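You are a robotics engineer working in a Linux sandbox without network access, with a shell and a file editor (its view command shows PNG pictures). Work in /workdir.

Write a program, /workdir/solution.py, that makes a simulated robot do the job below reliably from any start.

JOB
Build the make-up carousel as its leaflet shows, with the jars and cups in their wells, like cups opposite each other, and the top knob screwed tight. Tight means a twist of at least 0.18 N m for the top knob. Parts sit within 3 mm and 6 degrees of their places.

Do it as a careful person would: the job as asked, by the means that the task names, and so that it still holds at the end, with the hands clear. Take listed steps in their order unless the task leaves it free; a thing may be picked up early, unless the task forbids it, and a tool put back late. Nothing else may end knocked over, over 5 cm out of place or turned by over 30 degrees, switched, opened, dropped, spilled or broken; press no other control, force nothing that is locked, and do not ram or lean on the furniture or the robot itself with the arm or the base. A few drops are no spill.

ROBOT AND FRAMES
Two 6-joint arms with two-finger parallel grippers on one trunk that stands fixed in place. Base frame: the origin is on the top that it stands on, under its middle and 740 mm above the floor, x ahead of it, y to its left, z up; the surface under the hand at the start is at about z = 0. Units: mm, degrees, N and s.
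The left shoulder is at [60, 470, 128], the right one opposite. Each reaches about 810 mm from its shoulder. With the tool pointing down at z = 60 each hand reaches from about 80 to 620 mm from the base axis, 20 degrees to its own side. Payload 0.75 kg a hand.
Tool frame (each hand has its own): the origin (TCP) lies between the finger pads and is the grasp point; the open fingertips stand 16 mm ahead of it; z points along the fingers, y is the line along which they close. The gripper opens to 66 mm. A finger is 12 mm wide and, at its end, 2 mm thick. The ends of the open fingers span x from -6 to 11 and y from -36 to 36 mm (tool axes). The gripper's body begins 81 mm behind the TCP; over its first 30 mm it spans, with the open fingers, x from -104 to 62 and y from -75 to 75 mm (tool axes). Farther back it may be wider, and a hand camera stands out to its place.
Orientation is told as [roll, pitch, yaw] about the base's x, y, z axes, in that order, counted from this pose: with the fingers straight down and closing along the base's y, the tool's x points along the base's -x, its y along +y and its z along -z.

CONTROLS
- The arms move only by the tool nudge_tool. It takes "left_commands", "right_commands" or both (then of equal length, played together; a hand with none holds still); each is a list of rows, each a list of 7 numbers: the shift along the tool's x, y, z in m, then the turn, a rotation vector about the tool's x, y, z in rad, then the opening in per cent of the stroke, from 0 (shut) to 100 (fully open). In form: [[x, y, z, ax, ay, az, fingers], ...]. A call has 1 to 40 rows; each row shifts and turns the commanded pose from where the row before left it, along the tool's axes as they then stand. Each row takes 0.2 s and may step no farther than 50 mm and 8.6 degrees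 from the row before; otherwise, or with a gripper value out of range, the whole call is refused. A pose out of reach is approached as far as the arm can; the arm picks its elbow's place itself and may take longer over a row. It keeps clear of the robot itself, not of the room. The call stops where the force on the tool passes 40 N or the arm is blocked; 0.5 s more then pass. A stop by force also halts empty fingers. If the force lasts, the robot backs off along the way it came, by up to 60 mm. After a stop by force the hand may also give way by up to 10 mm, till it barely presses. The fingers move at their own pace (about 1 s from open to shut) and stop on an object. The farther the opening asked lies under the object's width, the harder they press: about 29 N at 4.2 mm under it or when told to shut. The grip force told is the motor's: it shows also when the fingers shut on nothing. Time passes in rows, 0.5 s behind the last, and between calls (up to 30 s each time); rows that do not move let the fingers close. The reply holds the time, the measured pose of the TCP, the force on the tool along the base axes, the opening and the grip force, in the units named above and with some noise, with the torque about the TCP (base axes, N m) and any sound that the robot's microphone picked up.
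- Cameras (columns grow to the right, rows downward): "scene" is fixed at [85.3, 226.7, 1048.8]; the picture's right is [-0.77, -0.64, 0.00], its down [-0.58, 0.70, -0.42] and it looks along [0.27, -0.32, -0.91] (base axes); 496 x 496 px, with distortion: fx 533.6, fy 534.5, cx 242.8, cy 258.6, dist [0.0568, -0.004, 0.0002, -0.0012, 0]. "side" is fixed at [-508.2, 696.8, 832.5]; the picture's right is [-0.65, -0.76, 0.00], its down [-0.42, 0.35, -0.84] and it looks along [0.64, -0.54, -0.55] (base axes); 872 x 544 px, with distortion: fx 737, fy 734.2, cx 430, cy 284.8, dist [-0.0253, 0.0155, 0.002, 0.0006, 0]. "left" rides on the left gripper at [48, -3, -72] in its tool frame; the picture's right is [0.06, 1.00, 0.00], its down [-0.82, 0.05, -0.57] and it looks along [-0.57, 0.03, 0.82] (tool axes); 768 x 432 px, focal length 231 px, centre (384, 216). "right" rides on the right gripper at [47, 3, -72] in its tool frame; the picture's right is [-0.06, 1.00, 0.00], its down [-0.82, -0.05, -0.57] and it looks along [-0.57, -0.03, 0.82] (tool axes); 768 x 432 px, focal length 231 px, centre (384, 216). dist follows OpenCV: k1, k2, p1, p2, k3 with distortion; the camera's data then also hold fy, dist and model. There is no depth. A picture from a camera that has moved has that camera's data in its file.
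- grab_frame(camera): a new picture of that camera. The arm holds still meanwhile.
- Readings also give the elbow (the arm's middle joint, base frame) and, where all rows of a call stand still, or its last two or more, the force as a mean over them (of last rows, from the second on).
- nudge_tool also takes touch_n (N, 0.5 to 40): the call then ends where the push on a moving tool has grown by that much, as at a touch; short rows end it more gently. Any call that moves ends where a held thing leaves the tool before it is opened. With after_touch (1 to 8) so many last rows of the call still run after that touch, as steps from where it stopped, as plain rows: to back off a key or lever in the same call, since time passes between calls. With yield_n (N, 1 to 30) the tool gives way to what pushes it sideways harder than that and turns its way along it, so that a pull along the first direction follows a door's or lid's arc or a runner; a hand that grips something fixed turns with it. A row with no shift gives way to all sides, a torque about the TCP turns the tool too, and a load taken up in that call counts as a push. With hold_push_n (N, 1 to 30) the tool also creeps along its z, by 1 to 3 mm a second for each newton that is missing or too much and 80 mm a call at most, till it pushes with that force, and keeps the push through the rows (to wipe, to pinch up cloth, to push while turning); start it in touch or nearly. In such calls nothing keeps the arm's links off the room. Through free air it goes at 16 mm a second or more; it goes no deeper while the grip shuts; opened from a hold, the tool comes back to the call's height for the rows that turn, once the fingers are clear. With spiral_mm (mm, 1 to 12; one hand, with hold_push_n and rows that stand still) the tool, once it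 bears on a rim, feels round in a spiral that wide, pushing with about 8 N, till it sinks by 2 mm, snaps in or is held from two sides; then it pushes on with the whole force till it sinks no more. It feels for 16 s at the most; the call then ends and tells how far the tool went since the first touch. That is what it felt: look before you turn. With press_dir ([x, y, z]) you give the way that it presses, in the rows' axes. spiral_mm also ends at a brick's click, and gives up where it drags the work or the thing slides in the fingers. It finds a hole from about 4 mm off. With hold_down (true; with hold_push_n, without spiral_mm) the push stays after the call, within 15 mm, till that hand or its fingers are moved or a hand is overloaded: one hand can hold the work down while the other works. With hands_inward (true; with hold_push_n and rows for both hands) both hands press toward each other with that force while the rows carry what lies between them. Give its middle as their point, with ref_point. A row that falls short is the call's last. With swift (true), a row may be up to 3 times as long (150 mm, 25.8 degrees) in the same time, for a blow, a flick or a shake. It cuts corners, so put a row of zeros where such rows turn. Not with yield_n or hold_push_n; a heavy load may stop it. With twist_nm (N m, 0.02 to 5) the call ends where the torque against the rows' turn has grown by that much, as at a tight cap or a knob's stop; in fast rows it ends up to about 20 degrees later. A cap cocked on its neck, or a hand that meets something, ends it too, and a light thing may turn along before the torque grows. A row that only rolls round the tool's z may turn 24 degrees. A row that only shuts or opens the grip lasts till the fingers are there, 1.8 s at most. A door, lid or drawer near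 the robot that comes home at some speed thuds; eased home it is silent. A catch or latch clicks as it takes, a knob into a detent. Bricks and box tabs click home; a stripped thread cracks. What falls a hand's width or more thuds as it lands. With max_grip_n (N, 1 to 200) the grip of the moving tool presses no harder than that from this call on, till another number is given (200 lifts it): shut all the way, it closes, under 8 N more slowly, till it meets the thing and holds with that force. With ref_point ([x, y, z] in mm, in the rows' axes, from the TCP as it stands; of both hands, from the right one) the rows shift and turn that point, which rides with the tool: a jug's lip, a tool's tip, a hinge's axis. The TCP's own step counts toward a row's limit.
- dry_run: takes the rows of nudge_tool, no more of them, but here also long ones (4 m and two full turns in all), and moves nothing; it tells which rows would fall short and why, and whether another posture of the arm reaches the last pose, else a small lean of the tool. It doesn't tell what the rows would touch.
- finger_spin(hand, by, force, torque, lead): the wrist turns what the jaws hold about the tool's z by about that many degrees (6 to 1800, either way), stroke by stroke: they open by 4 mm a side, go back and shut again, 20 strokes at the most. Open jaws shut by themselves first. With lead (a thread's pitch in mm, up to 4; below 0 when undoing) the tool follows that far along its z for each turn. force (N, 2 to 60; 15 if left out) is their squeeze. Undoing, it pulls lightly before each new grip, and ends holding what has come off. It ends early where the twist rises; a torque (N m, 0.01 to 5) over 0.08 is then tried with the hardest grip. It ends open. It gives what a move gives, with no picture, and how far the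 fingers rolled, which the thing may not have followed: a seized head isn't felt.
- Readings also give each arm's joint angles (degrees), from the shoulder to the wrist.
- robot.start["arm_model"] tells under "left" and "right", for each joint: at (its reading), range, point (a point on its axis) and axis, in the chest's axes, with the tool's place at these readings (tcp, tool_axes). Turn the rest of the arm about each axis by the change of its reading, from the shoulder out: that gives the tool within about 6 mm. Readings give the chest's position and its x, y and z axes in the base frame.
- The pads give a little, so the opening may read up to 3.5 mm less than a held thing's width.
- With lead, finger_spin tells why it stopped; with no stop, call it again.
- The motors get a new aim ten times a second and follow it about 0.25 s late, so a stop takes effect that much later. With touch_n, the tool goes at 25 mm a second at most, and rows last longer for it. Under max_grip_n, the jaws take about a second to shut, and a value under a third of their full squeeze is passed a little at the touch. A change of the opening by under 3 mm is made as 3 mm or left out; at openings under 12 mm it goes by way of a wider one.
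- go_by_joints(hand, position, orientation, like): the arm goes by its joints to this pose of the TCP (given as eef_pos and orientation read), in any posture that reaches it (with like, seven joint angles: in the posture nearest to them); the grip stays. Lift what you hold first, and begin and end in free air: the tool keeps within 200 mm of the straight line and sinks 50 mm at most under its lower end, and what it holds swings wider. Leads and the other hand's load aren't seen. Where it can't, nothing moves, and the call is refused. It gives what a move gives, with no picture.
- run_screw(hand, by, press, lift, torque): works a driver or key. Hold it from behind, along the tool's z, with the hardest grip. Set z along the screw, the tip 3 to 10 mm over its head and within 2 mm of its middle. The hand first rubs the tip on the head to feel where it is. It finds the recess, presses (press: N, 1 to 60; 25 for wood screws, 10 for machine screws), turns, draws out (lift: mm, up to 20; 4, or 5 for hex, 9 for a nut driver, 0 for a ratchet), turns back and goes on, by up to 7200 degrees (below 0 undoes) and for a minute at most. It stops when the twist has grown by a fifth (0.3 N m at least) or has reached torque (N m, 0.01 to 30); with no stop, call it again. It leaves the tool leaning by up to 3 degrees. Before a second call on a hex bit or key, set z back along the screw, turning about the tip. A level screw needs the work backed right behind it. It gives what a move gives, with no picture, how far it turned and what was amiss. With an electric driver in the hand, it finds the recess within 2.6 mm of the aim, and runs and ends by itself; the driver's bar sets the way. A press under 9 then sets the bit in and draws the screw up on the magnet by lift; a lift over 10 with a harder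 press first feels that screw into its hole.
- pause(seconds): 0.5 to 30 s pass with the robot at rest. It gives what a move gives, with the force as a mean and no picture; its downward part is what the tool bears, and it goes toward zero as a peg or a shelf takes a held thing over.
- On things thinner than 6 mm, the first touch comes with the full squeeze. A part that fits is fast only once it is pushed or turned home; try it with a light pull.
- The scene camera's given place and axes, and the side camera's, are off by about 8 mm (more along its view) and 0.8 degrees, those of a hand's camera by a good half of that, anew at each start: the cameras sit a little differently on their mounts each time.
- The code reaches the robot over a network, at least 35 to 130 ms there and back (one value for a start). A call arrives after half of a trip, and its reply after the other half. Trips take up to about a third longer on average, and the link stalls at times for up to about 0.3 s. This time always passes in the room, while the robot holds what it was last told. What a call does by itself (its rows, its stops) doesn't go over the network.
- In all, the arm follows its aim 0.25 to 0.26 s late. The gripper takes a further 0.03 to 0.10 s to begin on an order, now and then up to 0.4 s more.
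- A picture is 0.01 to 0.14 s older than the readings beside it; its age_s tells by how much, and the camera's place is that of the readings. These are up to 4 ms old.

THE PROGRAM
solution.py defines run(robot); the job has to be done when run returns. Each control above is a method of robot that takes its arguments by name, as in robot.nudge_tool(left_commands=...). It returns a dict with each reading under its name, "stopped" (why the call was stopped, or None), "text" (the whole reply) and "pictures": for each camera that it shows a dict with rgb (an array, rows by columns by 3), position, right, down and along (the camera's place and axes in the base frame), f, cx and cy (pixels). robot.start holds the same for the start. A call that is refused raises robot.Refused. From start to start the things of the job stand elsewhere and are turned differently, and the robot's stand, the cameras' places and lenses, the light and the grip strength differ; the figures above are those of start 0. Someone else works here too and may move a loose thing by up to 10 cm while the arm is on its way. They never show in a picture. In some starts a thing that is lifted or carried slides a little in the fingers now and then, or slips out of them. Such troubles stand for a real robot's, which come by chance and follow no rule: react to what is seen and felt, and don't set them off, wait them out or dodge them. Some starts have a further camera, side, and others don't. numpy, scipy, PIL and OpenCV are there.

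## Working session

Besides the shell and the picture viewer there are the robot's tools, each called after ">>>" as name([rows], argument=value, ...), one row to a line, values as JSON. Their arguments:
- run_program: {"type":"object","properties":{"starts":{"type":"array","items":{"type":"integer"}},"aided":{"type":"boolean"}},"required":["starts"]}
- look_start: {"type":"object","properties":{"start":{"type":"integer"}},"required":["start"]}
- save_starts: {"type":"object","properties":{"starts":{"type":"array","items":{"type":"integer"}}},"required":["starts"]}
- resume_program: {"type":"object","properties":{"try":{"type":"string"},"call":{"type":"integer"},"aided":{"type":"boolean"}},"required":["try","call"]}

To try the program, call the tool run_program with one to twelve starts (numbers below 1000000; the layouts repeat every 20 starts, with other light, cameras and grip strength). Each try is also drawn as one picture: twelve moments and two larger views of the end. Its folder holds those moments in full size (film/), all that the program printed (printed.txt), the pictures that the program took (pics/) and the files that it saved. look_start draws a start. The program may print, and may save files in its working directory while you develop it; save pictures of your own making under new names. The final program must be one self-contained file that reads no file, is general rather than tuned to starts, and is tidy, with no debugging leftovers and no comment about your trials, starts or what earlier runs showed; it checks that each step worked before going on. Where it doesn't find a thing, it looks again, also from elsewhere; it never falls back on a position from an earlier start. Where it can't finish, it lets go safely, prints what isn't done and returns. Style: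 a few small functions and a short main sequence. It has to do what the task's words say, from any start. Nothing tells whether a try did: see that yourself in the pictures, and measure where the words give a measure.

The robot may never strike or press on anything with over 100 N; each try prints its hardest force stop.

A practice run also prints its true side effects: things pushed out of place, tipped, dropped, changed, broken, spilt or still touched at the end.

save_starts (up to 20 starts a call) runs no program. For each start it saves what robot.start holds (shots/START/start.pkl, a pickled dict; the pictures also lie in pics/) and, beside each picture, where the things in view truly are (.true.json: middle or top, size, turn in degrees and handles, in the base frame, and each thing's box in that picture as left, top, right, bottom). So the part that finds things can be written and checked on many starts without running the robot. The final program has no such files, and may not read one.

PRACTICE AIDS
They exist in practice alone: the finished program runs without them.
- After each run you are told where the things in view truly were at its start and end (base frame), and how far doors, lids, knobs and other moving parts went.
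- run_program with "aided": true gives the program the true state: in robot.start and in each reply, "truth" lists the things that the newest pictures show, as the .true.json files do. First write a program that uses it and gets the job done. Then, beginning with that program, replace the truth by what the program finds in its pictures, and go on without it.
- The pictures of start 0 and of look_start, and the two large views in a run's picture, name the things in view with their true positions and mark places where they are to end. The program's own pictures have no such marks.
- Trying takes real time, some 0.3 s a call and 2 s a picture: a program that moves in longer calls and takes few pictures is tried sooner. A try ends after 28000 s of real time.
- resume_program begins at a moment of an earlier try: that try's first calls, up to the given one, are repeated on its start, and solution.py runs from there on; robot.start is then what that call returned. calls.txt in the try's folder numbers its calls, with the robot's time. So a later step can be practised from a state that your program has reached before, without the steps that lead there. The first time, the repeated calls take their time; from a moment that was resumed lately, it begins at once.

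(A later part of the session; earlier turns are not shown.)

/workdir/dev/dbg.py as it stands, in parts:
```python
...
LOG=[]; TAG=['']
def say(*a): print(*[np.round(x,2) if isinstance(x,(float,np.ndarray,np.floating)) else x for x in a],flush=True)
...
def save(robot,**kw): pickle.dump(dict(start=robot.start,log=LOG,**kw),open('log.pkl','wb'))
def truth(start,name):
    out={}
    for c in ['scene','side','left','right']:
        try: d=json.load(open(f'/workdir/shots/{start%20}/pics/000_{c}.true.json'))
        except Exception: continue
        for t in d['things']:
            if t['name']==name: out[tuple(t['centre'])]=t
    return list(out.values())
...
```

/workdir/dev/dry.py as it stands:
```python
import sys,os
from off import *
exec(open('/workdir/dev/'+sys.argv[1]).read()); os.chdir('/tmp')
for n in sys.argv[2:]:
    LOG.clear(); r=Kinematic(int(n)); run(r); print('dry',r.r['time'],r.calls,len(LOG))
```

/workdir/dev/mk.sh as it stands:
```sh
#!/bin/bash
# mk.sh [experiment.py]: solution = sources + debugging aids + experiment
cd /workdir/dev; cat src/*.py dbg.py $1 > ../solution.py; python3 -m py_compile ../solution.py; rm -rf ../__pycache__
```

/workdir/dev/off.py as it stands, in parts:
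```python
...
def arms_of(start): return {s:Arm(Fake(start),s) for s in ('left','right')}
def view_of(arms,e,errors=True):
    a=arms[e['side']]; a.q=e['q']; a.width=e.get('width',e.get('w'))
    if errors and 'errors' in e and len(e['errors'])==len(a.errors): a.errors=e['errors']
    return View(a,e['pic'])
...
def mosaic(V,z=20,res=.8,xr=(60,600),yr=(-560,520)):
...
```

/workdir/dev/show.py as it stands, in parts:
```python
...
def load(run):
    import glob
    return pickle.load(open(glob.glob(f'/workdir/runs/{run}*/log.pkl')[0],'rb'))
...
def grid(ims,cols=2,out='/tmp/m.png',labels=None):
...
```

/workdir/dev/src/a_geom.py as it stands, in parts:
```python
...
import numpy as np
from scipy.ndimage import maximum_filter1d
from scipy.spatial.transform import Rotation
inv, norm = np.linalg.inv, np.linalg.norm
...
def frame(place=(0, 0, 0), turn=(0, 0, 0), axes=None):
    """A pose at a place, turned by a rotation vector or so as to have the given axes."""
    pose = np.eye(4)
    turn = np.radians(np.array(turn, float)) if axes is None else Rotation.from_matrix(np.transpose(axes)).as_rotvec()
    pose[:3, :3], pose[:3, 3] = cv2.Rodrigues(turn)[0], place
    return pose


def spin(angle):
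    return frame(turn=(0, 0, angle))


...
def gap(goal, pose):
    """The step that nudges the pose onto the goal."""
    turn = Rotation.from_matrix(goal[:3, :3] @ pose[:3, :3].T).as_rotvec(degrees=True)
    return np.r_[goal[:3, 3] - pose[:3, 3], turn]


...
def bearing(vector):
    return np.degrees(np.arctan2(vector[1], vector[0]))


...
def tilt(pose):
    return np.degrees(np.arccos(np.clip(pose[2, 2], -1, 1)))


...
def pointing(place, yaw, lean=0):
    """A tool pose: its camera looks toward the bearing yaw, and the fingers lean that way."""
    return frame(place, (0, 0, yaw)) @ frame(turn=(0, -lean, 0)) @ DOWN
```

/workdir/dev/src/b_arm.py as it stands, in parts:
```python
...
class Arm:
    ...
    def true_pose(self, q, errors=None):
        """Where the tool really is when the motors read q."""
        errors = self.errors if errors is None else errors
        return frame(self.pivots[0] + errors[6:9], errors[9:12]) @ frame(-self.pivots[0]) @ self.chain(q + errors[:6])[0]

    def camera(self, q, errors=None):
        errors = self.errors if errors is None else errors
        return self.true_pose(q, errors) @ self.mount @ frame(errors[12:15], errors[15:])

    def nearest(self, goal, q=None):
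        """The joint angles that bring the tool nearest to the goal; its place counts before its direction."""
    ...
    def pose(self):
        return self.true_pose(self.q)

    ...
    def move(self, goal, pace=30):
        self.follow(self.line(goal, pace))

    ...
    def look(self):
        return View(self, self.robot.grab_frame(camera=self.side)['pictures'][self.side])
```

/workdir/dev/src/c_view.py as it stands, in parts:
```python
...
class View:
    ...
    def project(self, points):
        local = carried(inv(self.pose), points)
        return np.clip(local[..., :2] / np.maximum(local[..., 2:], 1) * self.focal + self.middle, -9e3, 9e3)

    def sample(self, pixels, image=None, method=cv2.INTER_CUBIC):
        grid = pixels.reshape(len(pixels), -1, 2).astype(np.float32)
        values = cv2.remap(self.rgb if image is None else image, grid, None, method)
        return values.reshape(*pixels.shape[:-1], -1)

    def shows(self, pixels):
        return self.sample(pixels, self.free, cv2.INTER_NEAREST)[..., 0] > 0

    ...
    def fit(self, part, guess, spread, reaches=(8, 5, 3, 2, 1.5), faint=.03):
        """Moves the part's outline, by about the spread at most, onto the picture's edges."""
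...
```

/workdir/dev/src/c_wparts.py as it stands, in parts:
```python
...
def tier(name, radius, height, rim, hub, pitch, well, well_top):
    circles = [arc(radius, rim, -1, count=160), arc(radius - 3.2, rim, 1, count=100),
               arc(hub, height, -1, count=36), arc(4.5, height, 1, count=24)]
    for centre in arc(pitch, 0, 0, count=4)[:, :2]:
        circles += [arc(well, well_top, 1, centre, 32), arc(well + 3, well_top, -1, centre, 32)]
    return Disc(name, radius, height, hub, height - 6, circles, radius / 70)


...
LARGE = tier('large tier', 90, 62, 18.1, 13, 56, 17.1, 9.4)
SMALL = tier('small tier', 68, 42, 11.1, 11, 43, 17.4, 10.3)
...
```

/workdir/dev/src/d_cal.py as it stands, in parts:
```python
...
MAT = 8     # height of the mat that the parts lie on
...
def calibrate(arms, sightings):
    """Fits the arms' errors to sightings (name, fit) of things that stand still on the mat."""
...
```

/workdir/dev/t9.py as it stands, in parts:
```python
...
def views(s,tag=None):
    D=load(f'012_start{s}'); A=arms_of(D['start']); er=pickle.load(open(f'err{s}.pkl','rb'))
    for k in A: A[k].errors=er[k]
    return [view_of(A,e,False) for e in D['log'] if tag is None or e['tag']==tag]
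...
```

```bash
cd /workdir/dev; cat e1.py; echo ------; sed -n 1,200p e2.py | tail -45; echo ------; cat off.py; echo ------; cat t9.py | head -30
```

```text
def which(robot):
    p=np.array(robot.start['left_eef_pos']); best=None
    for s in range(20):
        st=pickle.load(open(f'/workdir/shots/{s}/start.pkl','rb'))
        d=norm(p-st['left_eef_pos'])+norm(np.array(robot.start['right_eef_pos'])-st['right_eef_pos'])
        if best is None or d<best[0]: best=(d,s)
    return best[1]
def viewing(arm,point,yaw,lean,dist,roll=0):
    T=pointing((0,0,0),yaw,lean)@frame(turn=(roll,0,0)); C=T@arm.mount
    ray=C[:3,:3]@np.array([0,-.45,1]); ray/=norm(ray)
    T[:3,3]=np.array(point)-dist*ray-C[:3,3]; return T
def run(robot):
  s=which(robot); print('layout',s)
  try:
    A={k:Arm(robot,k) for k in ('left','right')}; rng=np.random.default_rng(1)
    home={'left':pointing((300,330,250),-30,25),'right':pointing((300,-330,250),30,25)}
    for k,a in A.items(): a.move(home[k])
    for k,a in A.items():
        for name,n in (('large tier' if k=='left' else 'small tier',14),('small tier' if k=='left' else 'large tier',3),('carousel foot',4)):
            c=np.array(truth(s,name)[0]['centre']); c[2]=20; az=bearing(c-a.pivots[1]); done=0
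            for i in range(300):
                T=viewing(a,c,az+(-140+280*done/max(n-1,1) if n>5 else rng.uniform(-70,70)),rng.uniform(-20,30) if n>5 else rng.uniform(0,55),rng.uniform(230,330),rng.uniform(-20,20))
                body=carried(T,[(x,y,z) for x in (-104,62) for y in (-75,75) for z in (-81,-130)])
                if T[2,3]<200 or body[:,2].min()<200 or (body[:,0]>530+.4*body[:,2]).any() and body[:,2].min()<300: continue
                q=a.solve(T)
                if q is None or abs(q[3])>60 or q[4]<25 or q[2]<12: continue
                a.move(T); a.look(name); done+=1
                if done==n: break
        a.move(home[k])
    if s==0:
        R,L=A['right'],A['left']
        L.move(pointing((230,90,240),-90,60)); 
        for yaw in (90,0,-45):
            R.move(pointing((230,-150,200),yaw)); L.look('hand')
  finally: save(robot)
------
    a.move(raised(a.pose,25),pace=8); TAG[0]='held '+part.name
    v=a.look(); f=v.fit(part,a.pose@held,[2,2,2,3,3,1],(8,5,3,2,1.5)); say('in hand',gap(inv(a.pose)@f.pose,held),f.support,f.seen,a.width,a.force)
    LOG[-1]['held']=held
    return inv(a.pose)@f.pose if f.support>.5 else held
def aim(tool,held,seat):
    """tool pose near this one that puts the held part's axis on the seat's"""
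    p=tool@held; return frame(seat[:3,3],(0,0,bearing(p[:,0])))@inv(held)
def release(a,part):
    a.grip(part.width+10); a.load=0; say('released',sounds(a))
def setup(robot):
    A={k:Arm(robot,k) for k in ('left','right')}
    for k,e in pickle.load(open('/workdir/dev/err1.pkl','rb')).items(): A[k].errors=e
    return A['left'],A['right']
HOME={'left':pointing((300,330,230),-30,25),'right':pointing((300,-330,230),30,25)}
def thread(a,i,S,z,limit=74):
    """onto the post, down to seat height z"""
    part=W[i][0]; seat=raised(S,z)
    lean,t1,t2=choose(a,i,[raised(S,max(z,166-limit-part.grip))],(0,),top=90)
    held=pick(a,i,t1); entry=aim(t2,held,raised(S,166))
    travel(a,raised(entry,10),raised(entry,20)[2,3]); TAG[0]='hover '+part.name
    v=a.look(); f=v.fit(part,a.pose@held,[1,1,1,2,2,1],(5,3,2,1.5)); say('in hand',gap(inv(a.pose)@f.pose,held),f.support,f.seen)
    f=v.fit(FOOT,S,[3,3,1,.5,.5,1]); say('foot',gap(f.pose,S),f.support,f.seen)
    a.move(raised(entry,4),pace=4); a.centre(S[:3,3],held); say('centred',gap(a.pose@held,raised(S,166)))
    for h in (163,159,150,130):
        a.move(aim(t2,held,raised(S,h)),pace=3); say('down',h,gap(a.pose@held,raised(S,h)),a.force)
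    end=max(z,166-limit-(inv(held))[2,3]); a.move(aim(t2,held,raised(S,end)),pace=8); say('down',end,gap(a.pose@held,raised(S,end)),a.force)
    release(a,part); a.move(raised(a.pose,200-a.pose[2,3]),pace=15); W[i][1]=seat; a.look()
def run(robot):
  try:
    L,R=setup(robot)
    for a in (L,R): travel(a,HOME[a.side],230)
    S=P(160,-20,0)
    lean,t1,t2=choose(R,0,[S]); held=pick(R,0,t1,70)
    goal=aim(t2,held,S); travel(R,raised(goal,12),190); TAG[0]='foot down'
    v=R.look(); f=v.fit(FOOT,R.pose@held,[3,3,5,3,3,1]); say('in hand',gap(inv(R.pose)@f.pose,held),f.support,f.seen,'abs',gap(f.pose,S)); held=inv(R.pose)@f.pose
    goal=aim(t2,held,S); R.move(raised(goal,5),pace=4); R.load=0; R.move(raised(goal,-1),pace=2); say(gap(R.pose,goal),R.force); release(R,FOOT)
    R.move(raised(R.pose,75)); f=R.look().fit(FOOT,S,[8,8,1,.5,.5,1],(12,8,5,3,2,1.5)); say('foot',gap(f.pose,S),f.support,tru(robot,'carousel foot')); S=W[0][1]=upright(f.pose,0)
    travel(R,HOME['right'],230)
    travel(L,pointing((160,-20,200),-77),200); f=L.look().fit(FOOT,S,[8,8,1,.5,.5,1],(12,8,5,3,2,1.5)); say('foot L',gap(f.pose,S),f.support); S=upright(f.pose,0)
    thread(L,1,S,15); say(tru(robot,'bearing ring'))
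    f=L.look().fit(FOOT,S,[8,8,1,.5,.5,1]); say('foot L',gap(f.pose,S),f.support); S=upright(f.pose,0)
    thread(L,2,S,25,76); 
    f=L.look().fit(LARGE,raised(S,25),[8,8,3,1,1,20]); say('large',gap(f.pose,S),f.support)
    travel(L,HOME['left'],230)
  finally: save(robot)
------
"""offline use of the sources"""
import glob
from scipy.optimize import least_squares
from show import load,grid,zoom
for f in sorted(glob.glob('/workdir/dev/src/*.py')): exec(compile(open(f).read(),f,'exec'))
exec(open('/workdir/dev/dbg.py').read())
def arms_of(start): return {s:Arm(Fake(start),s) for s in ('left','right')}
def view_of(arms,e,errors=True):
    a=arms[e['side']]; a.q=e['q']; a.width=e.get('width',e.get('w'))
    if errors and 'errors' in e and len(e['errors'])==len(a.errors): a.errors=e['errors']
    return View(a,e['pic'])
def draw(v,items=(),c=None,half=None,s=1,mask=True,gain=1):
    im=np.clip(v.rgb*gain,0,255).astype(np.uint8)
    if c is None: c,half=(384,216),(384,216)
    elif len(c)==3: c=v.project(np.array(c,float))
    hx,hy=(half,half) if np.isscalar(half) else half
    if mask: im[cv2.morphologyEx(v.free,cv2.MORPH_GRADIENT,np.ones((2,2)))>0]=(0,255,0)
    im=zoom(im,c,half,s)
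    for (o,T),col in zip(items,itertools.cycle([(255,0,0),(0,255,255),(255,255,0),(255,0,255)])):
        for u in (v.project(carried(T,o[:,:3]))-[c[0]-hx,c[1]-hy])*s:
            if abs(u).max()<5000: cv2.circle(im,tuple(int(x) for x in np.round(u*8)),7,col,-1,cv2.LINE_AA,3)
    return im
class Kinematic:
    """robot stand-in: follows commands exactly, shows the start pictures"""
    class Refused(Exception): pass
    def __init__(s,n):
        s.start=pickle.load(open(f'/workdir/shots/{n}/start.pkl','rb')); s.r=dict(s.start); s.a=arms_of(s.start); s.T={k:a.reading for k,a in s.a.items()}; s.q={k:a.q for k,a in s.a.items()}; s.calls=0
    def put(s,k,T):
        a=s.a[k]; a.limits=np.array(s.start['arm_model'][k]['range'])[JOINTS].T; q=a.nearest(T,s.q[k])
        if norm(gap(T,a.chain(q)[0]))>1: print('cannot follow',k,T[:3,3],q)
        s.T[k]=T; s.q[k]=q; q=q+(q-a.slack(q)[0]); T=a.chain(q)[0]
        s.r=dict(s.r); s.r[k+'_eef_pos']=T[:3,3]; s.r[k+'_orientation']=Rotation.from_matrix((T@DOWN)[:3,:3]).as_euler('xyz',degrees=True); s.r[k+'_joint angles']=list(np.insert(q,2,0))
    def go_by_joints(s,hand,position,orientation,like):
        s.put(hand,frame(position,Rotation.from_euler('xyz',orientation,degrees=True).as_rotvec(degrees=True))@DOWN); return s.r
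    def nudge_tool(s,left_commands=None,right_commands=None,**kw):
        s.calls+=1
        for k,rows in (('left',left_commands),('right',right_commands)):
            for r in rows or []:
                assert norm(r[:3])<.05 and np.degrees(norm(r[3:6]))<8.6 or not any(r[:5]) and abs(np.degrees(r[5]))<24,r
                s.put(k,s.T[k]@frame(np.array(r[:3])*1000,np.degrees(r[3:6]))); s.r['time']+=.2
        s.r['time']+=.5
        for k,rows in (('left',left_commands),('right',right_commands)):
            if rows: s.r[k+'_grip_width']=rows[-1][6]*.66
        return s.r
    def finger_spin(s,**k): return dict(s.r,stopped='x',text='')
    def grab_frame(s,camera): return dict(pictures={camera:s.start['pictures'][camera]})
def measure(V,model,x,reaches=(6,4,2,1.5,1.5),faint=.03):
    """multi-view fit of model(x)->outline in world coordinates"""
    x=np.array(x,float); I=np.eye(4)
    for reach in reaches:
        O=model(x); obs=[]
        for v in V:
            n,d,st=v.edges(O,I,reach); ok=st>faint; obs.append((v,ok,n[ok],(v.project(O[:,:3])+d[:,None]*n)[ok]))
        def res(x):
            O=model(x); return np.concatenate([((v.project(O[ok,:3])-m)*n).sum(1) for v,ok,n,m in obs])
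        o=least_squares(res,x,loss='cauchy',f_scale=max(.3,reach/5)); x=o.x
    return x,np.median(abs(o.fun)).round(2),len(o.fun)
def line(a,b,sign,count=12):
    a,b=np.array(a,float),np.array(b,float); t=(np.arange(count)+.5)/count
    return np.c_[a+t[:,None]*(b-a),np.tile((b-a)/norm(b-a),(count,1)),np.full(count,sign)]
def mosaic(V,z=20,res=.8,xr=(60,600),yr=(-560,520)):
    X,Y=np.meshgrid(np.arange(xr[1],xr[0],-res),np.arange(yr[1],yr[0],-res),indexing='ij'); P=np.stack([X,Y,X*0+z],-1)
    best=np.zeros(X.shape); out=np.zeros(P.shape,np.uint8)
    for v in V:
        u=v.project(P); d=P-v.pose[:3,3]; w=(-d[...,2]/norm(d,axis=2))**3/norm(d,axis=2)*v.shows(u); m=w>best
        out[m]=np.clip(v.sample(u),0,255)[m]; best=np.maximum(best,w)
    for x in range(100,xr[1],100): out[int((xr[1]-x)/res),::6]=(255,0,0); cv2.putText(out,str(x),(0,int((xr[1]-x)/res)),0,.4,(255,255,0))
    for y in range(-500,yr[1],100): out[::6,int((yr[1]-y)/res)]=(255,0,0); cv2.putText(out,str(y),(int((yr[1]-y)/res),12),0,.4,(255,255,0))
    return out
------
from off import *
def views(s,tag=None):
    D=load(f'012_start{s}'); A=arms_of(D['start']); er=pickle.load(open(f'err{s}.pkl','rb'))
    for k in A: A[k].errors=er[k]
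    return [view_of(A,e,False) for e in D['log'] if tag is None or e['tag']==tag]
if __name__=='__main__':
    V=views(0,'carousel foot'); c=np.array([415,-115,8.]); ims=[]
    O=np.vstack([circle(70,0,0,count=30),circle(4,166,0,count=8)])
    for v in V[2:8]:
        print(v.pose[:3,3]); ims.append(draw(v,[(O,frame(c))],c=c+[0,0,40],half=(100,90),s=2.5,mask=False))
    grid(ims,3)
```

```bash
cd /workdir/dev; python3 -c "
from show import *
ims=[pickle.load(open(f'/workdir/shots/{s}/start.pkl','rb'))['pictures']['scene']['rgb'][60:440,:] for s in range(20)]
grid([cv2.resize(i,None,fx=.78,fy=.78,interpolation=cv2.INTER_AREA) for i in ims],5,labels=range(20))"
```

```text
(no output)
```

View /tmp/m.png

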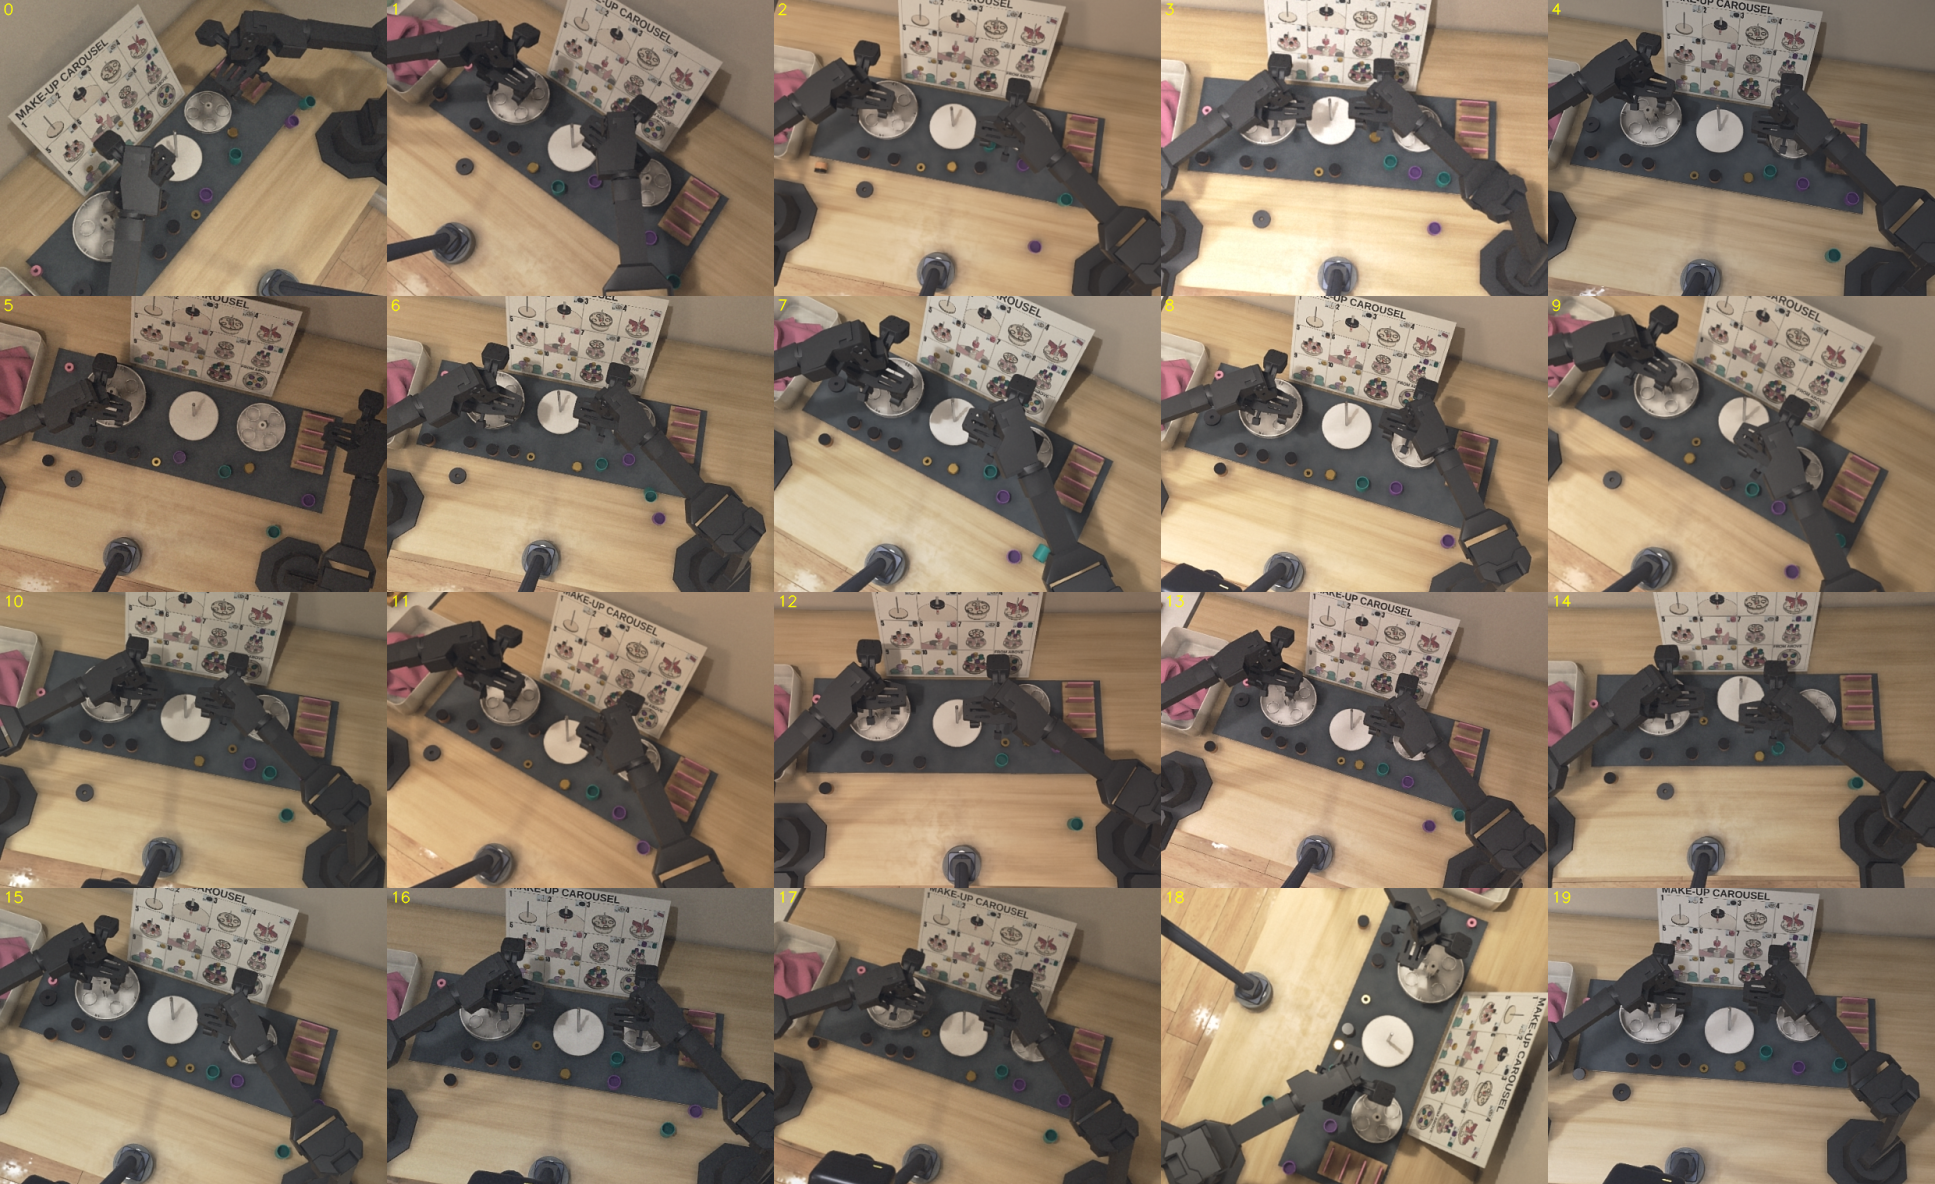

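```bash
cd /workdir/dev; python3 -c "
from off import *
for s in range(20):
    st=pickle.load(open(f'/workdir/shots/{s}/start.pkl','rb'))
    o=[]
    for n,k in (('carousel foot','F'),('large tier','L'),('small tier','S'),('bearing ring','r'),('spacer sleeve','s'),('collar','c'),('top knob','k'),('powder jar','j'),('tall cup','t'),('low cup','l'),('divider','d')):
        T=truth(s,n)
        if k=='d': T=T[:1]
        o.append(k+' '.join('%d,%d'%tuple(t['centre'][:2])+('/%d'%t['tilt'] if t['tilt']>1 else '') for t in T))
    print(s,' '.join(o),'|',*[np.round(st[k+'_eef_pos']).astype(int) for k in ('left','right')])
"
```

```text
0 F415,-115 L425,140 S440,-285 r364,297 s482,331 c272,-23 k j294,40 280,110 361,13 t290,-215 233,-485/22 l283,-78 d365,-435 | [347  62 222] [ 330 -255  280]
1 F390,-85 L425,140 S428,-301 r170,125 s411,324 c441,259 k j289,44 280,110 280,175 t271,-126 251,-492 l344,-193 d365,-435 | [347  64 222] [ 354 -220  223]
2 F412,37 L425,240 S440,-185 r179,251 s440,419 c272,105 k j302,-64 279,185 280,275 t372,-79 256,-313 l333,-184 d365,-335 | [350 226 224] [ 333 -117  223]
3 F423,57 L425,240 S421,-183 r132,216 s418,404 c272,77 k j279,33 280,210 280,275 t312,-114 278,-259 l290,-183 d365,-335 | [319 151 266] [346 -68 222]
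4 F421,31 L425,240 S440,-185 r374,409 s479,405 c272,77 k j278,18 280,210 280,275 t314,-133 119,-328 l297,-229 d365,-335 | [368 195 224] [ 323 -142  224]
5 F425,-93 L425,140 S440,-285 r170,192 s473,285 c272,-23 k j280,45 280,110 280,175 t290,-215 164,-383 l299,-84 d365,-435 | [336 108 224] [ 396 -470  219]
6 F429,36 L425,240 S440,-185 r179,291 s471,404 c275,93 k j280,145 271,206 280,275 t290,-115 234,-268/24 l321,-191 d365,-335 | [314 162 261] [339 -96 223]
7 F418,33 L425,240 S440,-185 r359,388 s423,421 c282,44 k j280,145 280,210 280,275 t332,-123 210,-334/90 l290,-183 d365,-335 | [324 142 278] [ 329 -128  271]
8 F437,-33 L425,190 S440,-235 r350,340 s478,368 c272,27 k j295,83 280,160 280,225 t281,-125 299,-437 l298,-215 d365,-385 | [326 133 224] [ 358 -213  224]
9 F450,2 L425,240 S397,-193 r130,223 s440,390 c331,84 k j273,-47 280,210 280,275 t290,-115 286,-362 l285,-196 d365,-335 | [363 206 224] [ 327 -132  224]
10 F390,15 L425,240 S433,-204 r129,243 s383,432 c326,-130 k j280,145 280,210 280,275 t273,-239 171,-301 l290,-183 d365,-335 | [330 123 223] [ 338 -100  222]
11 F390,15 L425,240 S440,-185 r163,337 s424,425 c272,77 k j288,280 275,186 368,117 t289,-125 297,-364 l277,-214 d365,-335 | [317 154 259] [ 326 -134  222]
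12 F390,15 L425,240 S440,-185 r350,390 s455,416 c334,-122 k j273,119 280,210 288,263 t280,-109 108,-307 l322,-270 d365,-335 | [366 199 222] [344 -80 222]
13 F390,15 L425,240 S418,-184 r380,387 s440,390 c282,15 k j280,145 280,210 296,264 t290,-115 230,-362/19 l277,-197 d365,-335 | [362 207 223] [ 333 -116  222]
14 F445,-95 L425,140 S404,-304 r175,121 s428,333 c378,14 k j280,45 307,-46 280,175 t292,-199 195,-415 l373,-202 d365,-435 | [347  61 222] [ 312 -165  224]
15 F402,37 L425,240 S417,-187 r350,390 s400,395 c286,-52 k j272,119 303,199 300,277 t290,-115 153,-347 l290,-183 d365,-335 | [366 199 224] [ 324 -140  262]
16 F400,-9 L425,240 S440,-185 r357,411 s482,400 c342,98 k j280,145 280,210 280,275 t332,-124 168,-278 l270,-126 d365,-335 | [326 136 277] [ 316 -158  259]
17 F390,15 L425,240 S440,-185 r368,385 s484,378 c357,120 k j280,145 271,196 280,275 t309,-125 181,-303 l290,-183 d365,-335 | [316 157 223] [ 334 -113  248]
18 F390,15 L425,240 S440,-185 r377,419 s480,409 c291,99 k j278,2 280,210 280,275 t290,-115 159,-259 l335,-254 d365,-335 | [357 217 223] [ 324 -138  223]
19 F390,-85 L425,140 S440,-285 r192,194 s444,326 c272,-23 k j290,32 280,110 280,175 t325,-191 304,-394 l290,-283 d365,-435 | [345  70 222] [ 370 -193  223]
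```

```bash
cd /workdir/dev; python3 -c "
from off import *
st=pickle.load(open('/workdir/shots/2/start.pkl','rb')); A=arms_of(st); a=A['left']
print(a.limits); print(st['pictures']['scene'].keys())
for x,y,yaw in ((150,300,0),(170,90,0),(330,380,-90),(330,100,90),(400,300,180),(400,80,180),(400,80,-150),(400,300,150),(170,300,-90),(170,100,90),(330,420,0),(330,100,0),(450,300,90),(450,300,-90)):
  for lean in (0,-20):
    T=pointing((x,y,215),yaw,lean); q=a.nearest(T); print(x,y,yaw,lean,q.round(),gap(T,a.true_pose(q)).round())
"; sed -n 1,60p t8.py | head -50
```

```text
[[-171. -100.    6. -171. -101. -171.]
 [ 171.   66.  174.  171.  113.  171.]]
dict_keys(['position', 'right', 'down', 'along', 'f', 'cx', 'cy', 'fy', 'dist', 'model', 'age_s', 'rgb'])
150 300 0 0 [ 62. -32. 122.   0.  90.  62.] [ 0. -0.  0.  0.  0. -0.]
150 300 0 -20 [ 47. -24. 118.  15.  99.  48.] [ 0. -0.  0. -0.  0. -0.]
170 90 0 0 [74.  7. 84.  0. 89. 74.] [ 0. -0.  0.  0.  0. -0.]
170 90 0 -20 [65. 12. 79. 18. 97. 66.] [ 0. -0.  0.  0. -0.  0.]
330 380 -90 0 [ 18. -14. 108.  -0.  86. -72.] [ 0. -0.  0.  0.  0.  0.]
330 380 -90 -20 [ 30.  -8. 104. -17.  94. -59.] [ 0. -0.  0. -0.  0.  0.]
330 100 90 0 [ 54.  20.  65.   0.  95. 144.] [ 0. -0.  0.  0.  0.  0.]
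330 100 90 -20 [ 48.   9.  84.  14.  73. 136.] [ 0. -0.  0.  0.  0. -0.]
400 300 180 0 [  27.    4.   88.   -0.   88. -153.] [ 0. -0.  0.  0.  0.  0.]
400 300 180 -20 [  32.   -7.  103.  -11.   67. -145.] [-0. -0. -0.  0. -0.  0.]
400 80 180 0 [  49.   37.   36.   -0.  106. -131.] [ 0. -0.  0.  0.  0.  0.]
400 80 180 -20 [  55.   24.   61.  -16.   83. -125.] [ 0. -0.  0.  0.  0.  0.]
400 80 -150 0 [  49.   37.   36.   -0.  106. -101.] [ 0. -0.  0.  0.  0.  0.]
400 80 -150 -20 [ 57.  33.  46. -20.  99. -97.] [ 0. -0.  0.  0.  0.  0.]
400 300 150 0 [ 25.   4.  88.   2.  88. 171.] [-0. -0.  0.  2. -1.  4.]
400 300 150 -20 [ 24.  -9. 105.   4.  64. 171.] [-0. -0.  0.  1. -0.  2.]
170 300 -90 0 [ 57. -30. 120.  -0.  89. -33.] [ 0. -0.  0.  0.  0.  0.]
170 300 -90 -20 [ 65. -18. 114.  -8. 103. -25.] [-0. -0. -0. -0. -0.  0.]
170 100 90 0 [ 73.   5.  86.   0.  89. 163.] [ 0. -0.  0.  0.  0. -0.]
170 100 90 -20 [ 70.  -7. 103.   7.  65. 158.] [ 0.  0. -0. -0.  0. -0.]
330 420 0 0 [ 10. -16. 109.   0.  87.  10.] [ 0. -0.  0.  0.  0. -0.]
330 420 0 -20 [  8.  -3.  98.   3. 104.   9.] [ 0. -0.  0.  0.  0.  0.]
330 100 0 0 [54. 20. 65.  0. 95. 54.] [ 0. -0.  0.  0.  0. -0.]
330 100 0 -20 [ 48.  31.  50.  16. 112.  52.] [ 0. -0.  0.  0.  0. -0.]
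450 300 90 0 [ 24.  13.  76.   0.  91. 113.] [ 0. -0.  0.  0.  0. -0.]
450 300 90 -20 [ 15.   9.  84.  20.  83. 103.] [ 0. -0.  0.  0.  0. -0.]
450 300 -90 0 [ 24.  13.  75.  -0.  92. -66.] [ 0. -0.  0.  0.  0.  0.]
450 300 -90 -20 [ 31.  20.  68. -17. 103. -61.] [ 0. -0.  0.  0.  0.  0.]
from off import *
import sys
def prep(s):
    D=load(f'012_start{s}'); A=arms_of(D['start']); F=pickle.load(open(f'/tmp/fits{s}.pkl','rb')); S=[]
    for nm,side,q,rel,I in F:
        e=[e for e in D['log'] if np.allclose(e['q'],q)][0]; v=view_of(A,e,False); S.append((nm,Fit(v,v.pose@rel,I,1,1)))
    return D,A,S
if __name__=='__main__':
  for s in (0,1,2):
    D,A,S=prep(s); arms=list(A.values()); t=time.time(); th=calibrate(arms,S); print(time.time()-t)
    r=np.array([gap(f.pose,th[n]) for n,f in S]); i=norm(r[:,:3],axis=1).argmax(); print('worst',i,r[i],S[i][1].view.q,S[i-1][1].view.q)
    full={k:a.errors.copy() for k,a in A.items()}; print(full); pickle.dump(full,open(f'err{s}.pkl','wb'))
    for k,a in A.items():
        own=[x for x in S if x[1].view.arm is a][:14]
        for idx in ([0,3,5,8,10,13],[1,2,6,7,11,12],[0,2,3,5,7,9,11,13]):
            a.errors=np.zeros(18); [f.view.place() for _,f in own]
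            for (n,f),(_,_,_,rel,_) in zip(S,pickle.load(open(f'/tmp/fits{s}.pkl','rb'))): f.pose=f.view.pose@rel
            calibrate([a],[own[i] for i in idx]); out=[]
            for P in (pointing((165,0,60),a.side=='left' and -77 or 77),pointing((250,300*(1 if k=='left' else -1),30),0)):
                q=a.solve(P); g=gap(a.true_pose(q),a.true_pose(q,full[k])); out+=[g[2:5]]
            print('  ',k,len(idx),'mount',(a.errors-full[k])[12:],'z,tilt',*out)
        a.errors=full[k]
```

```bash
cd /workdir/dev; python3 -c "
from t9 import *
V=views(0); im=mosaic(V,z=18,res=.9,xr=(60,580),yr=(-560,480))
V2=views(2); im2=mosaic(V2,z=18,res=.9,xr=(60,580),yr=(-520,520))
grid([im,im2],1)"
```

```text
(no output)
```

View /tmp/m.png

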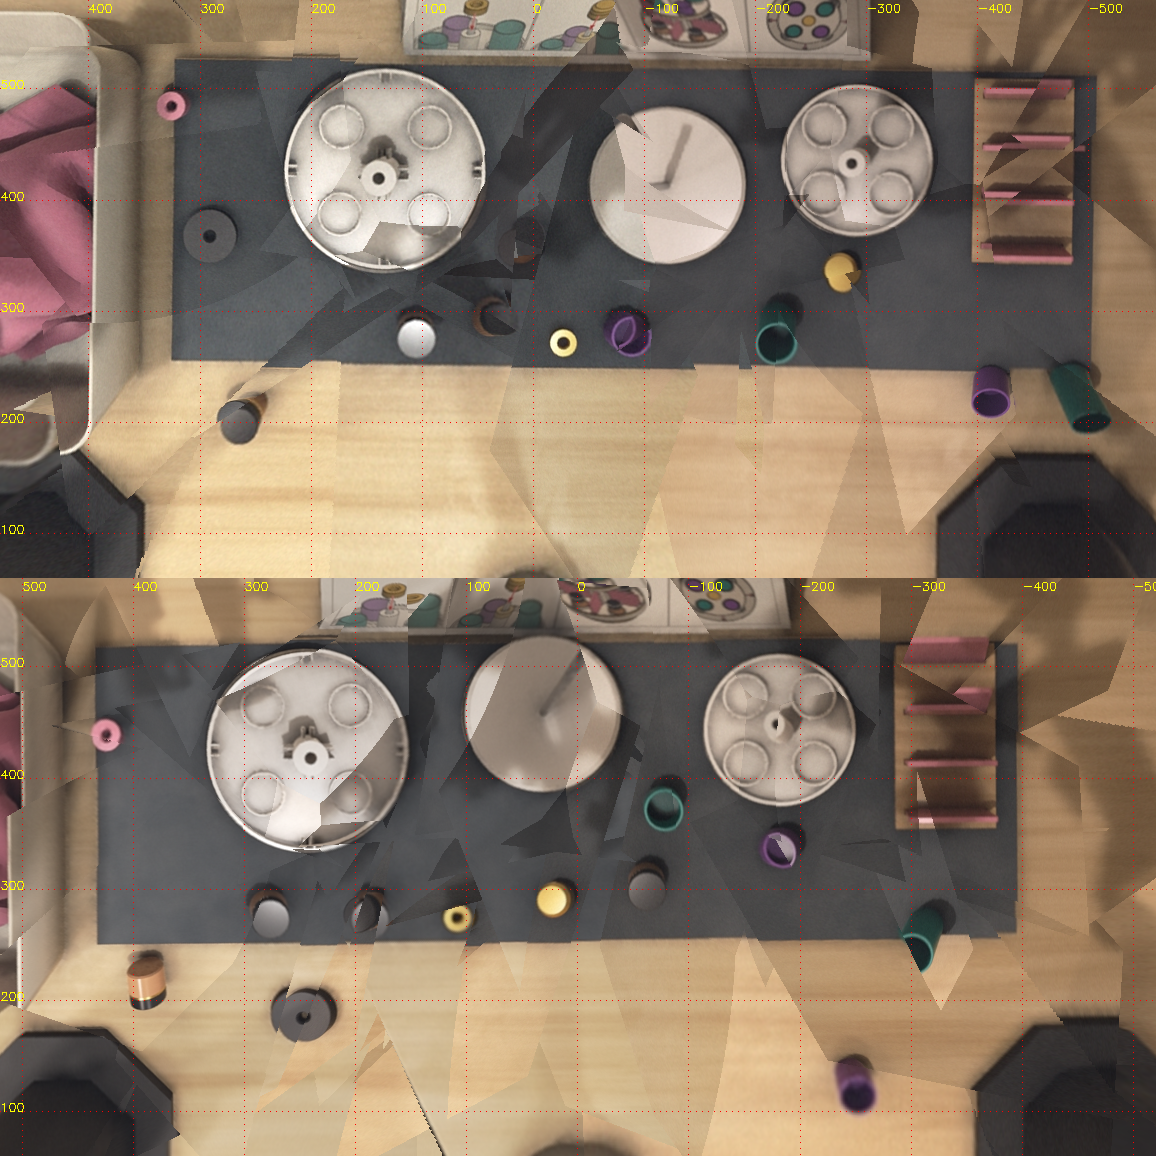

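```bash
cd /workdir/dev; cat > src/f_find.py <<'E'


# ---------------------------------------------------------------- finding the parts

CELL = 3
TABLE = np.stack(np.meshgrid(np.arange(0., 570, CELL), np.arange(-600., 600, CELL), indexing='ij'), -1)


def overhead(view, height):
    """The picture laid out on a level plane over the table, and where it shows that plane."""
    pixels = view.project(np.dstack([TABLE, np.full(TABLE.shape[:2], height)]))
    return view.sample(pixels, method=cv2.INTER_LINEAR), view.shows(pixels)


def ring_mean(values, weights, inner, outer):
    """Round each cell of the table, the mean of the values between two distances."""
    reach = np.arange(-(outer // CELL), outer // CELL + 1) * CELL
    distance = np.hypot(*np.meshgrid(reach, reach))
    kernel = ((distance >= inner) & (distance <= outer)).astype(np.float32)
    total, weight = (cv2.filter2D(np.float32(layer), -1, kernel / kernel.sum()) for layer in (values * weights, weights))
    return np.where(weight > .3, total / np.maximum(weight, .3), np.nan)


def peaks(score, count, apart):
    """The places on the table where the score is highest."""
    score = np.nan_to_num(score, nan=-9)
    tops = np.argwhere((score == maximum_filter(score, int(2 * apart / CELL) + 1)) & (score > 0))
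    return [TABLE[i, j] for i, j in sorted(tops, key=lambda top: -score[tuple(top)])[:count]]


def sight_tier(view, part):
    """Searches one picture, whose camera need not be known well, for a tier. Gives its fit or None."""
    rgb, shown = overhead(view, 20)
    white = np.log(rgb.min(2) + 20)
    score = ring_mean(white, shown, .6 * part.radius, .95 * part.radius) - ring_mean(white, shown, 1.05 * part.radius, 1.3 * part.radius)
    fits = []
    for place in peaks(score - .3, 3, 60):
        rough = [view.fit(part, frame((*place, MAT), (0, 0, turn)), [15, 15, 15, 3, 3, 8], (8, 6, 4, 3)) for turn in range(0, 90, 15)]
        fits.append(view.fit(part, max(rough, key=lambda fit: fit.support).pose, [15, 15, 15, 3, 3, 8], (4, 3, 2, 1.5)))
    return max((fit for fit in fits if fit.support > .0 and fit.seen > .6), key=lambda fit: fit.support, default=None)
E
sed -i 's/from scipy.ndimage import maximum_filter1d/from scipy.ndimage import maximum_filter, maximum_filter1d/' src/a_geom.py
cat > t13.py <<'E'
from off import *
for s in (0,2):
    D=load(f'012_start{s}'); A=arms_of(D['start']); er=pickle.load(open(f'err{s}.pkl','rb')); t0=time.time()
    for e in [e for e in D['log'] if 'pic' in e][::2]:
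        a=A[e['side']]; a.errors=np.zeros(18); v=view_of(A,e,False); o=[]
        for p in (LARGE,SMALL):
            f=sight_tier(v,p)
            if f:
                T=a.camera(v.q,er[a.side])@inv(v.pose)@f.pose; o+=['|',p.name[0],round(f.support,2),round(f.seen,2),T[:3,3].round(),round(tilt(T))]
        say(s,e['side'][0],e['tag'][:5],*o)
    print(time.time()-t0)
E
python3 t13.py
```

```text
0 l large | l 0.87 1.0 [426. 134.   8.] 0 | s 0.87 1.0 [ 436. -290.    7.] 0
0 l large | l 0.85 1.0 [427. 134.   8.] 0 | s 0.25 1.0 [403. 141.  10.] 10
0 l large | l 0.9 1.0 [429. 132.  10.] 1 | s 0.63 1.0 [ 439. -292.   12.] 1
0 l large | l 0.92 1.0 [427. 134.   8.] 0 | s 0.3 1.0 [ 552. -243.   13.] 4
0 l large | l 0.89 0.97 [426. 134.   8.] 0 | s 0.83 0.94 [ 436. -290.    8.] 0
0 l large | l 0.89 1.0 [427. 134.   8.] 0 | s 0.17 1.0 [562. -43.  37.] 6
0 l large | l 0.88 1.0 [427. 135.   8.] 0 | s 0.18 0.88 [590.  45.   6.] 4
0 l small | s 0.91 1.0 [ 436. -291.    8.] 0
0 l carou | l 0.15 0.84 [384. -98.  12.] 4 | s 0.87 1.0 [ 436. -290.    8.] 0
0 l carou | l 0.14 0.95 [ 383. -108.   22.] 2 | s 0.73 1.0 [ 436. -291.    8.] 1
0 r small | s 0.95 1.0 [ 436. -291.    8.] 0
0 r small | l 0.16 0.7 [ 576. -132.   -2.] 5 | s 0.93 1.0 [ 436. -291.    8.] 0
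0 r small | l 0.14 0.62 [ 398. -114.  -10.] 13 | s 0.95 1.0 [ 436. -291.    8.] 0
0 r small | s 0.94 1.0 [ 436. -291.    8.] 0
0 r small | l 0.33 1.0 [390. -26. -76.] 1 | s 0.89 1.0 [ 436. -292.    8.] 0
0 r small | l 0.41 0.65 [417. 168. -19.] 4 | s 0.92 1.0 [ 436. -291.    8.] 0
0 r small | l 0.17 0.89 [ 462. -285.   15.] 7 | s 0.9 1.0 [ 436. -291.    8.] 0
0 r large | l 0.85 1.0 [426. 134.   8.] 0
0 r carou | l 0.15 1.0 [ 386. -110.   13.] 13 | s 0.92 0.69 [ 435. -291.    8.] 0
0 r carou | l 0.68 1.0 [426. 133.   7.] 0 | s 0.32 1.0 [ 415. -125.   17.] 1
0 l hand | s 0.72 1.0 [ 435. -294.    7.] 1
0 l hand | s 0.74 1.0 [ 435. -295.    6.] 1
9.332216739654541
2 l large | l 0.83 1.0 [426. 244.   8.] 0 | s 0.29 0.87 [417.  52.  19.] 0
2 l large | l 0.93 1.0 [425. 244.   8.] 0 | s 0.31 0.7 [415.  50.  24.] 2
2 l large | l 0.93 1.0 [425. 244.   8.] 0 | s 0.4 1.0 [ 442. -190.    0.] 4
2 l large | l 0.9 0.96 [425. 244.   8.] 0
2 l large | l 0.86 0.98 [425. 245.   8.] 0 | s 0.28 0.94 [410.  46.  16.] 0
2 l large | l 0.95 0.98 [426. 245.   8.] 0 | s 0.15 1.0 [409. 262.   3.] 6
2 l large | l 0.83 1.0 [425. 245.   8.] 0 | s 0.15 1.0 [448. 236.  21.] 11
2 l small | s 0.88 1.0 [ 444. -181.    8.] 0
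2 l small | s 0.93 1.0 [ 444. -181.    8.] 0
2 l carou | l 0.8 0.88 [426. 243.   7.] 0 | s 0.94 0.95 [ 444. -181.    8.] 0
2 l carou | l 0.26 0.86 [ 422. -185.   -1.] 3 | s 0.85 1.0 [ 444. -180.    7.] 0
2 r small | s 0.91 1.0 [ 444. -181.    8.] 0
2 r small | s 0.89 1.0 [ 444. -180.    8.] 0
2 r small | l 0.65 1.0 [426. 244.   6.] 1 | s 0.86 1.0 [ 444. -181.    8.] 0
2 r small | s 0.86 1.0 [ 444. -181.    8.] 0
2 r small | l 0.55 1.0 [425. 242.   7.] 1 | s 0.91 1.0 [ 444. -181.    8.] 0
2 r small | l 0.17 1.0 [162. 602.  16.] 6 | s 0.82 1.0 [ 444. -181.    8.] 0
2 r small | l 0.7 0.82 [425. 242.   7.] 0 | s 0.88 1.0 [ 443. -181.    8.] 0
2 r large | l 0.75 1.0 [426. 245.   7.] 0
2 r carou | l 0.64 0.6 [425. 244.   7.] 1 | s 0.37 0.66 [408. 189.  40.] 7
2 r carou | l 0.61 0.69 [425. 244.   7.] 0 | s 0.31 1.0 [452.  29.  15.] 0
8.977210760116577
```

```bash
cd /workdir/dev; sed -i 's/fit.support > .0 and fit.seen > .6/fit.support > .6 and fit.seen > .6/' src/f_find.py
cat > e7.py <<'E'
SIDES={'left':1,'right':-1}
PARK={'left':pointing((140,250,260),-85,45),'right':pointing((140,-290,260),85,45)}
HIGH=215
def lookouts(arm):
    return [pointing((x,y*SIDES[arm.side],HIGH),0) for x,y in ((150,110),(280,110),(410,110),(410,340),(280,340),(150,330))]
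def viewing(arm,point,yaw,lean,roll,height):
    tool=pointing((0,0,height),yaw,lean)@frame(turn=(roll,0,0)); camera=tool@arm.mount
    ray=camera[:3,:3]@[0,-.45,1]
    tool[:2,3]=(point-camera[:3,3]-ray*(point[2]-camera[2,3])/ray[2])[:2]
    return tool
def run(robot):
  try:
    A=[Arm(robot,k) for k in ('left','right')]; S=[]
    for a in A: a.move(PARK[a.side])
    def note(v):
        for p in (LARGE,SMALL):
            f=sight_tier(v,p)
            if f: S.append((p.name,f))
    for a in A:
        for T in lookouts(a): a.move(T); note(a.look('survey'))
        own=[f for n,f in S if f.view.arm is a]
        if not own: say('no tier',a.side); a.move(PARK[a.side]); continue
        c=min((f.pose[:3,3] for f in own),key=lambda c:norm(c-a.pivots[0])); az=bearing(c-a.pivots[0])
        for yaw,lean,roll,h in ((-135,0,10,0),(-80,20,-15,0),(-25,-10,15,30),(25,25,-15,0),(80,0,15,30),(135,12,-10,0)):
            a.move(viewing(a,c,az+yaw,lean,roll,HIGH+h)); note(a.look('cal'))
        a.move(PARK[a.side])
    first={}
    for n,f in S:
        f.pose=f.pose@spin(90*round(bearing((inv(f.pose)@first.setdefault(n,f.pose))[:,0])/90))
    th=calibrate(A,S)
    r=np.array([gap(f.pose,th[n]) for n,f in S]); say(''.join(f.view.arm.side[0]+n[0].upper() for n,f in S),'rms',np.sqrt((r**2).mean(0))[:3],*[T[:2,3] for T in th.values()])
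    for e in LOG:
        if e['kind']=='pic': e['errors']=A[e['side']=='right'].errors
  finally: save(robot)
E
python3 dry.py e7.py 0 5 2>&1 | tail -8 && ./mk.sh e7.py
```

```text
no tier right
lLlLlLlLlLlLlLlLlLlL rms [121.17 104.29  16.1 ] [202.85 329.81]
dry 103.60000000000083 24 40
lLlLlLlLlLlLlLlLlLrSrSrSrSrSrSrSrS rms [125.67 140.65  19.36] [304.7  214.52] [ 200.89 -167.36]
dry 126.20000000000111 30 52
```

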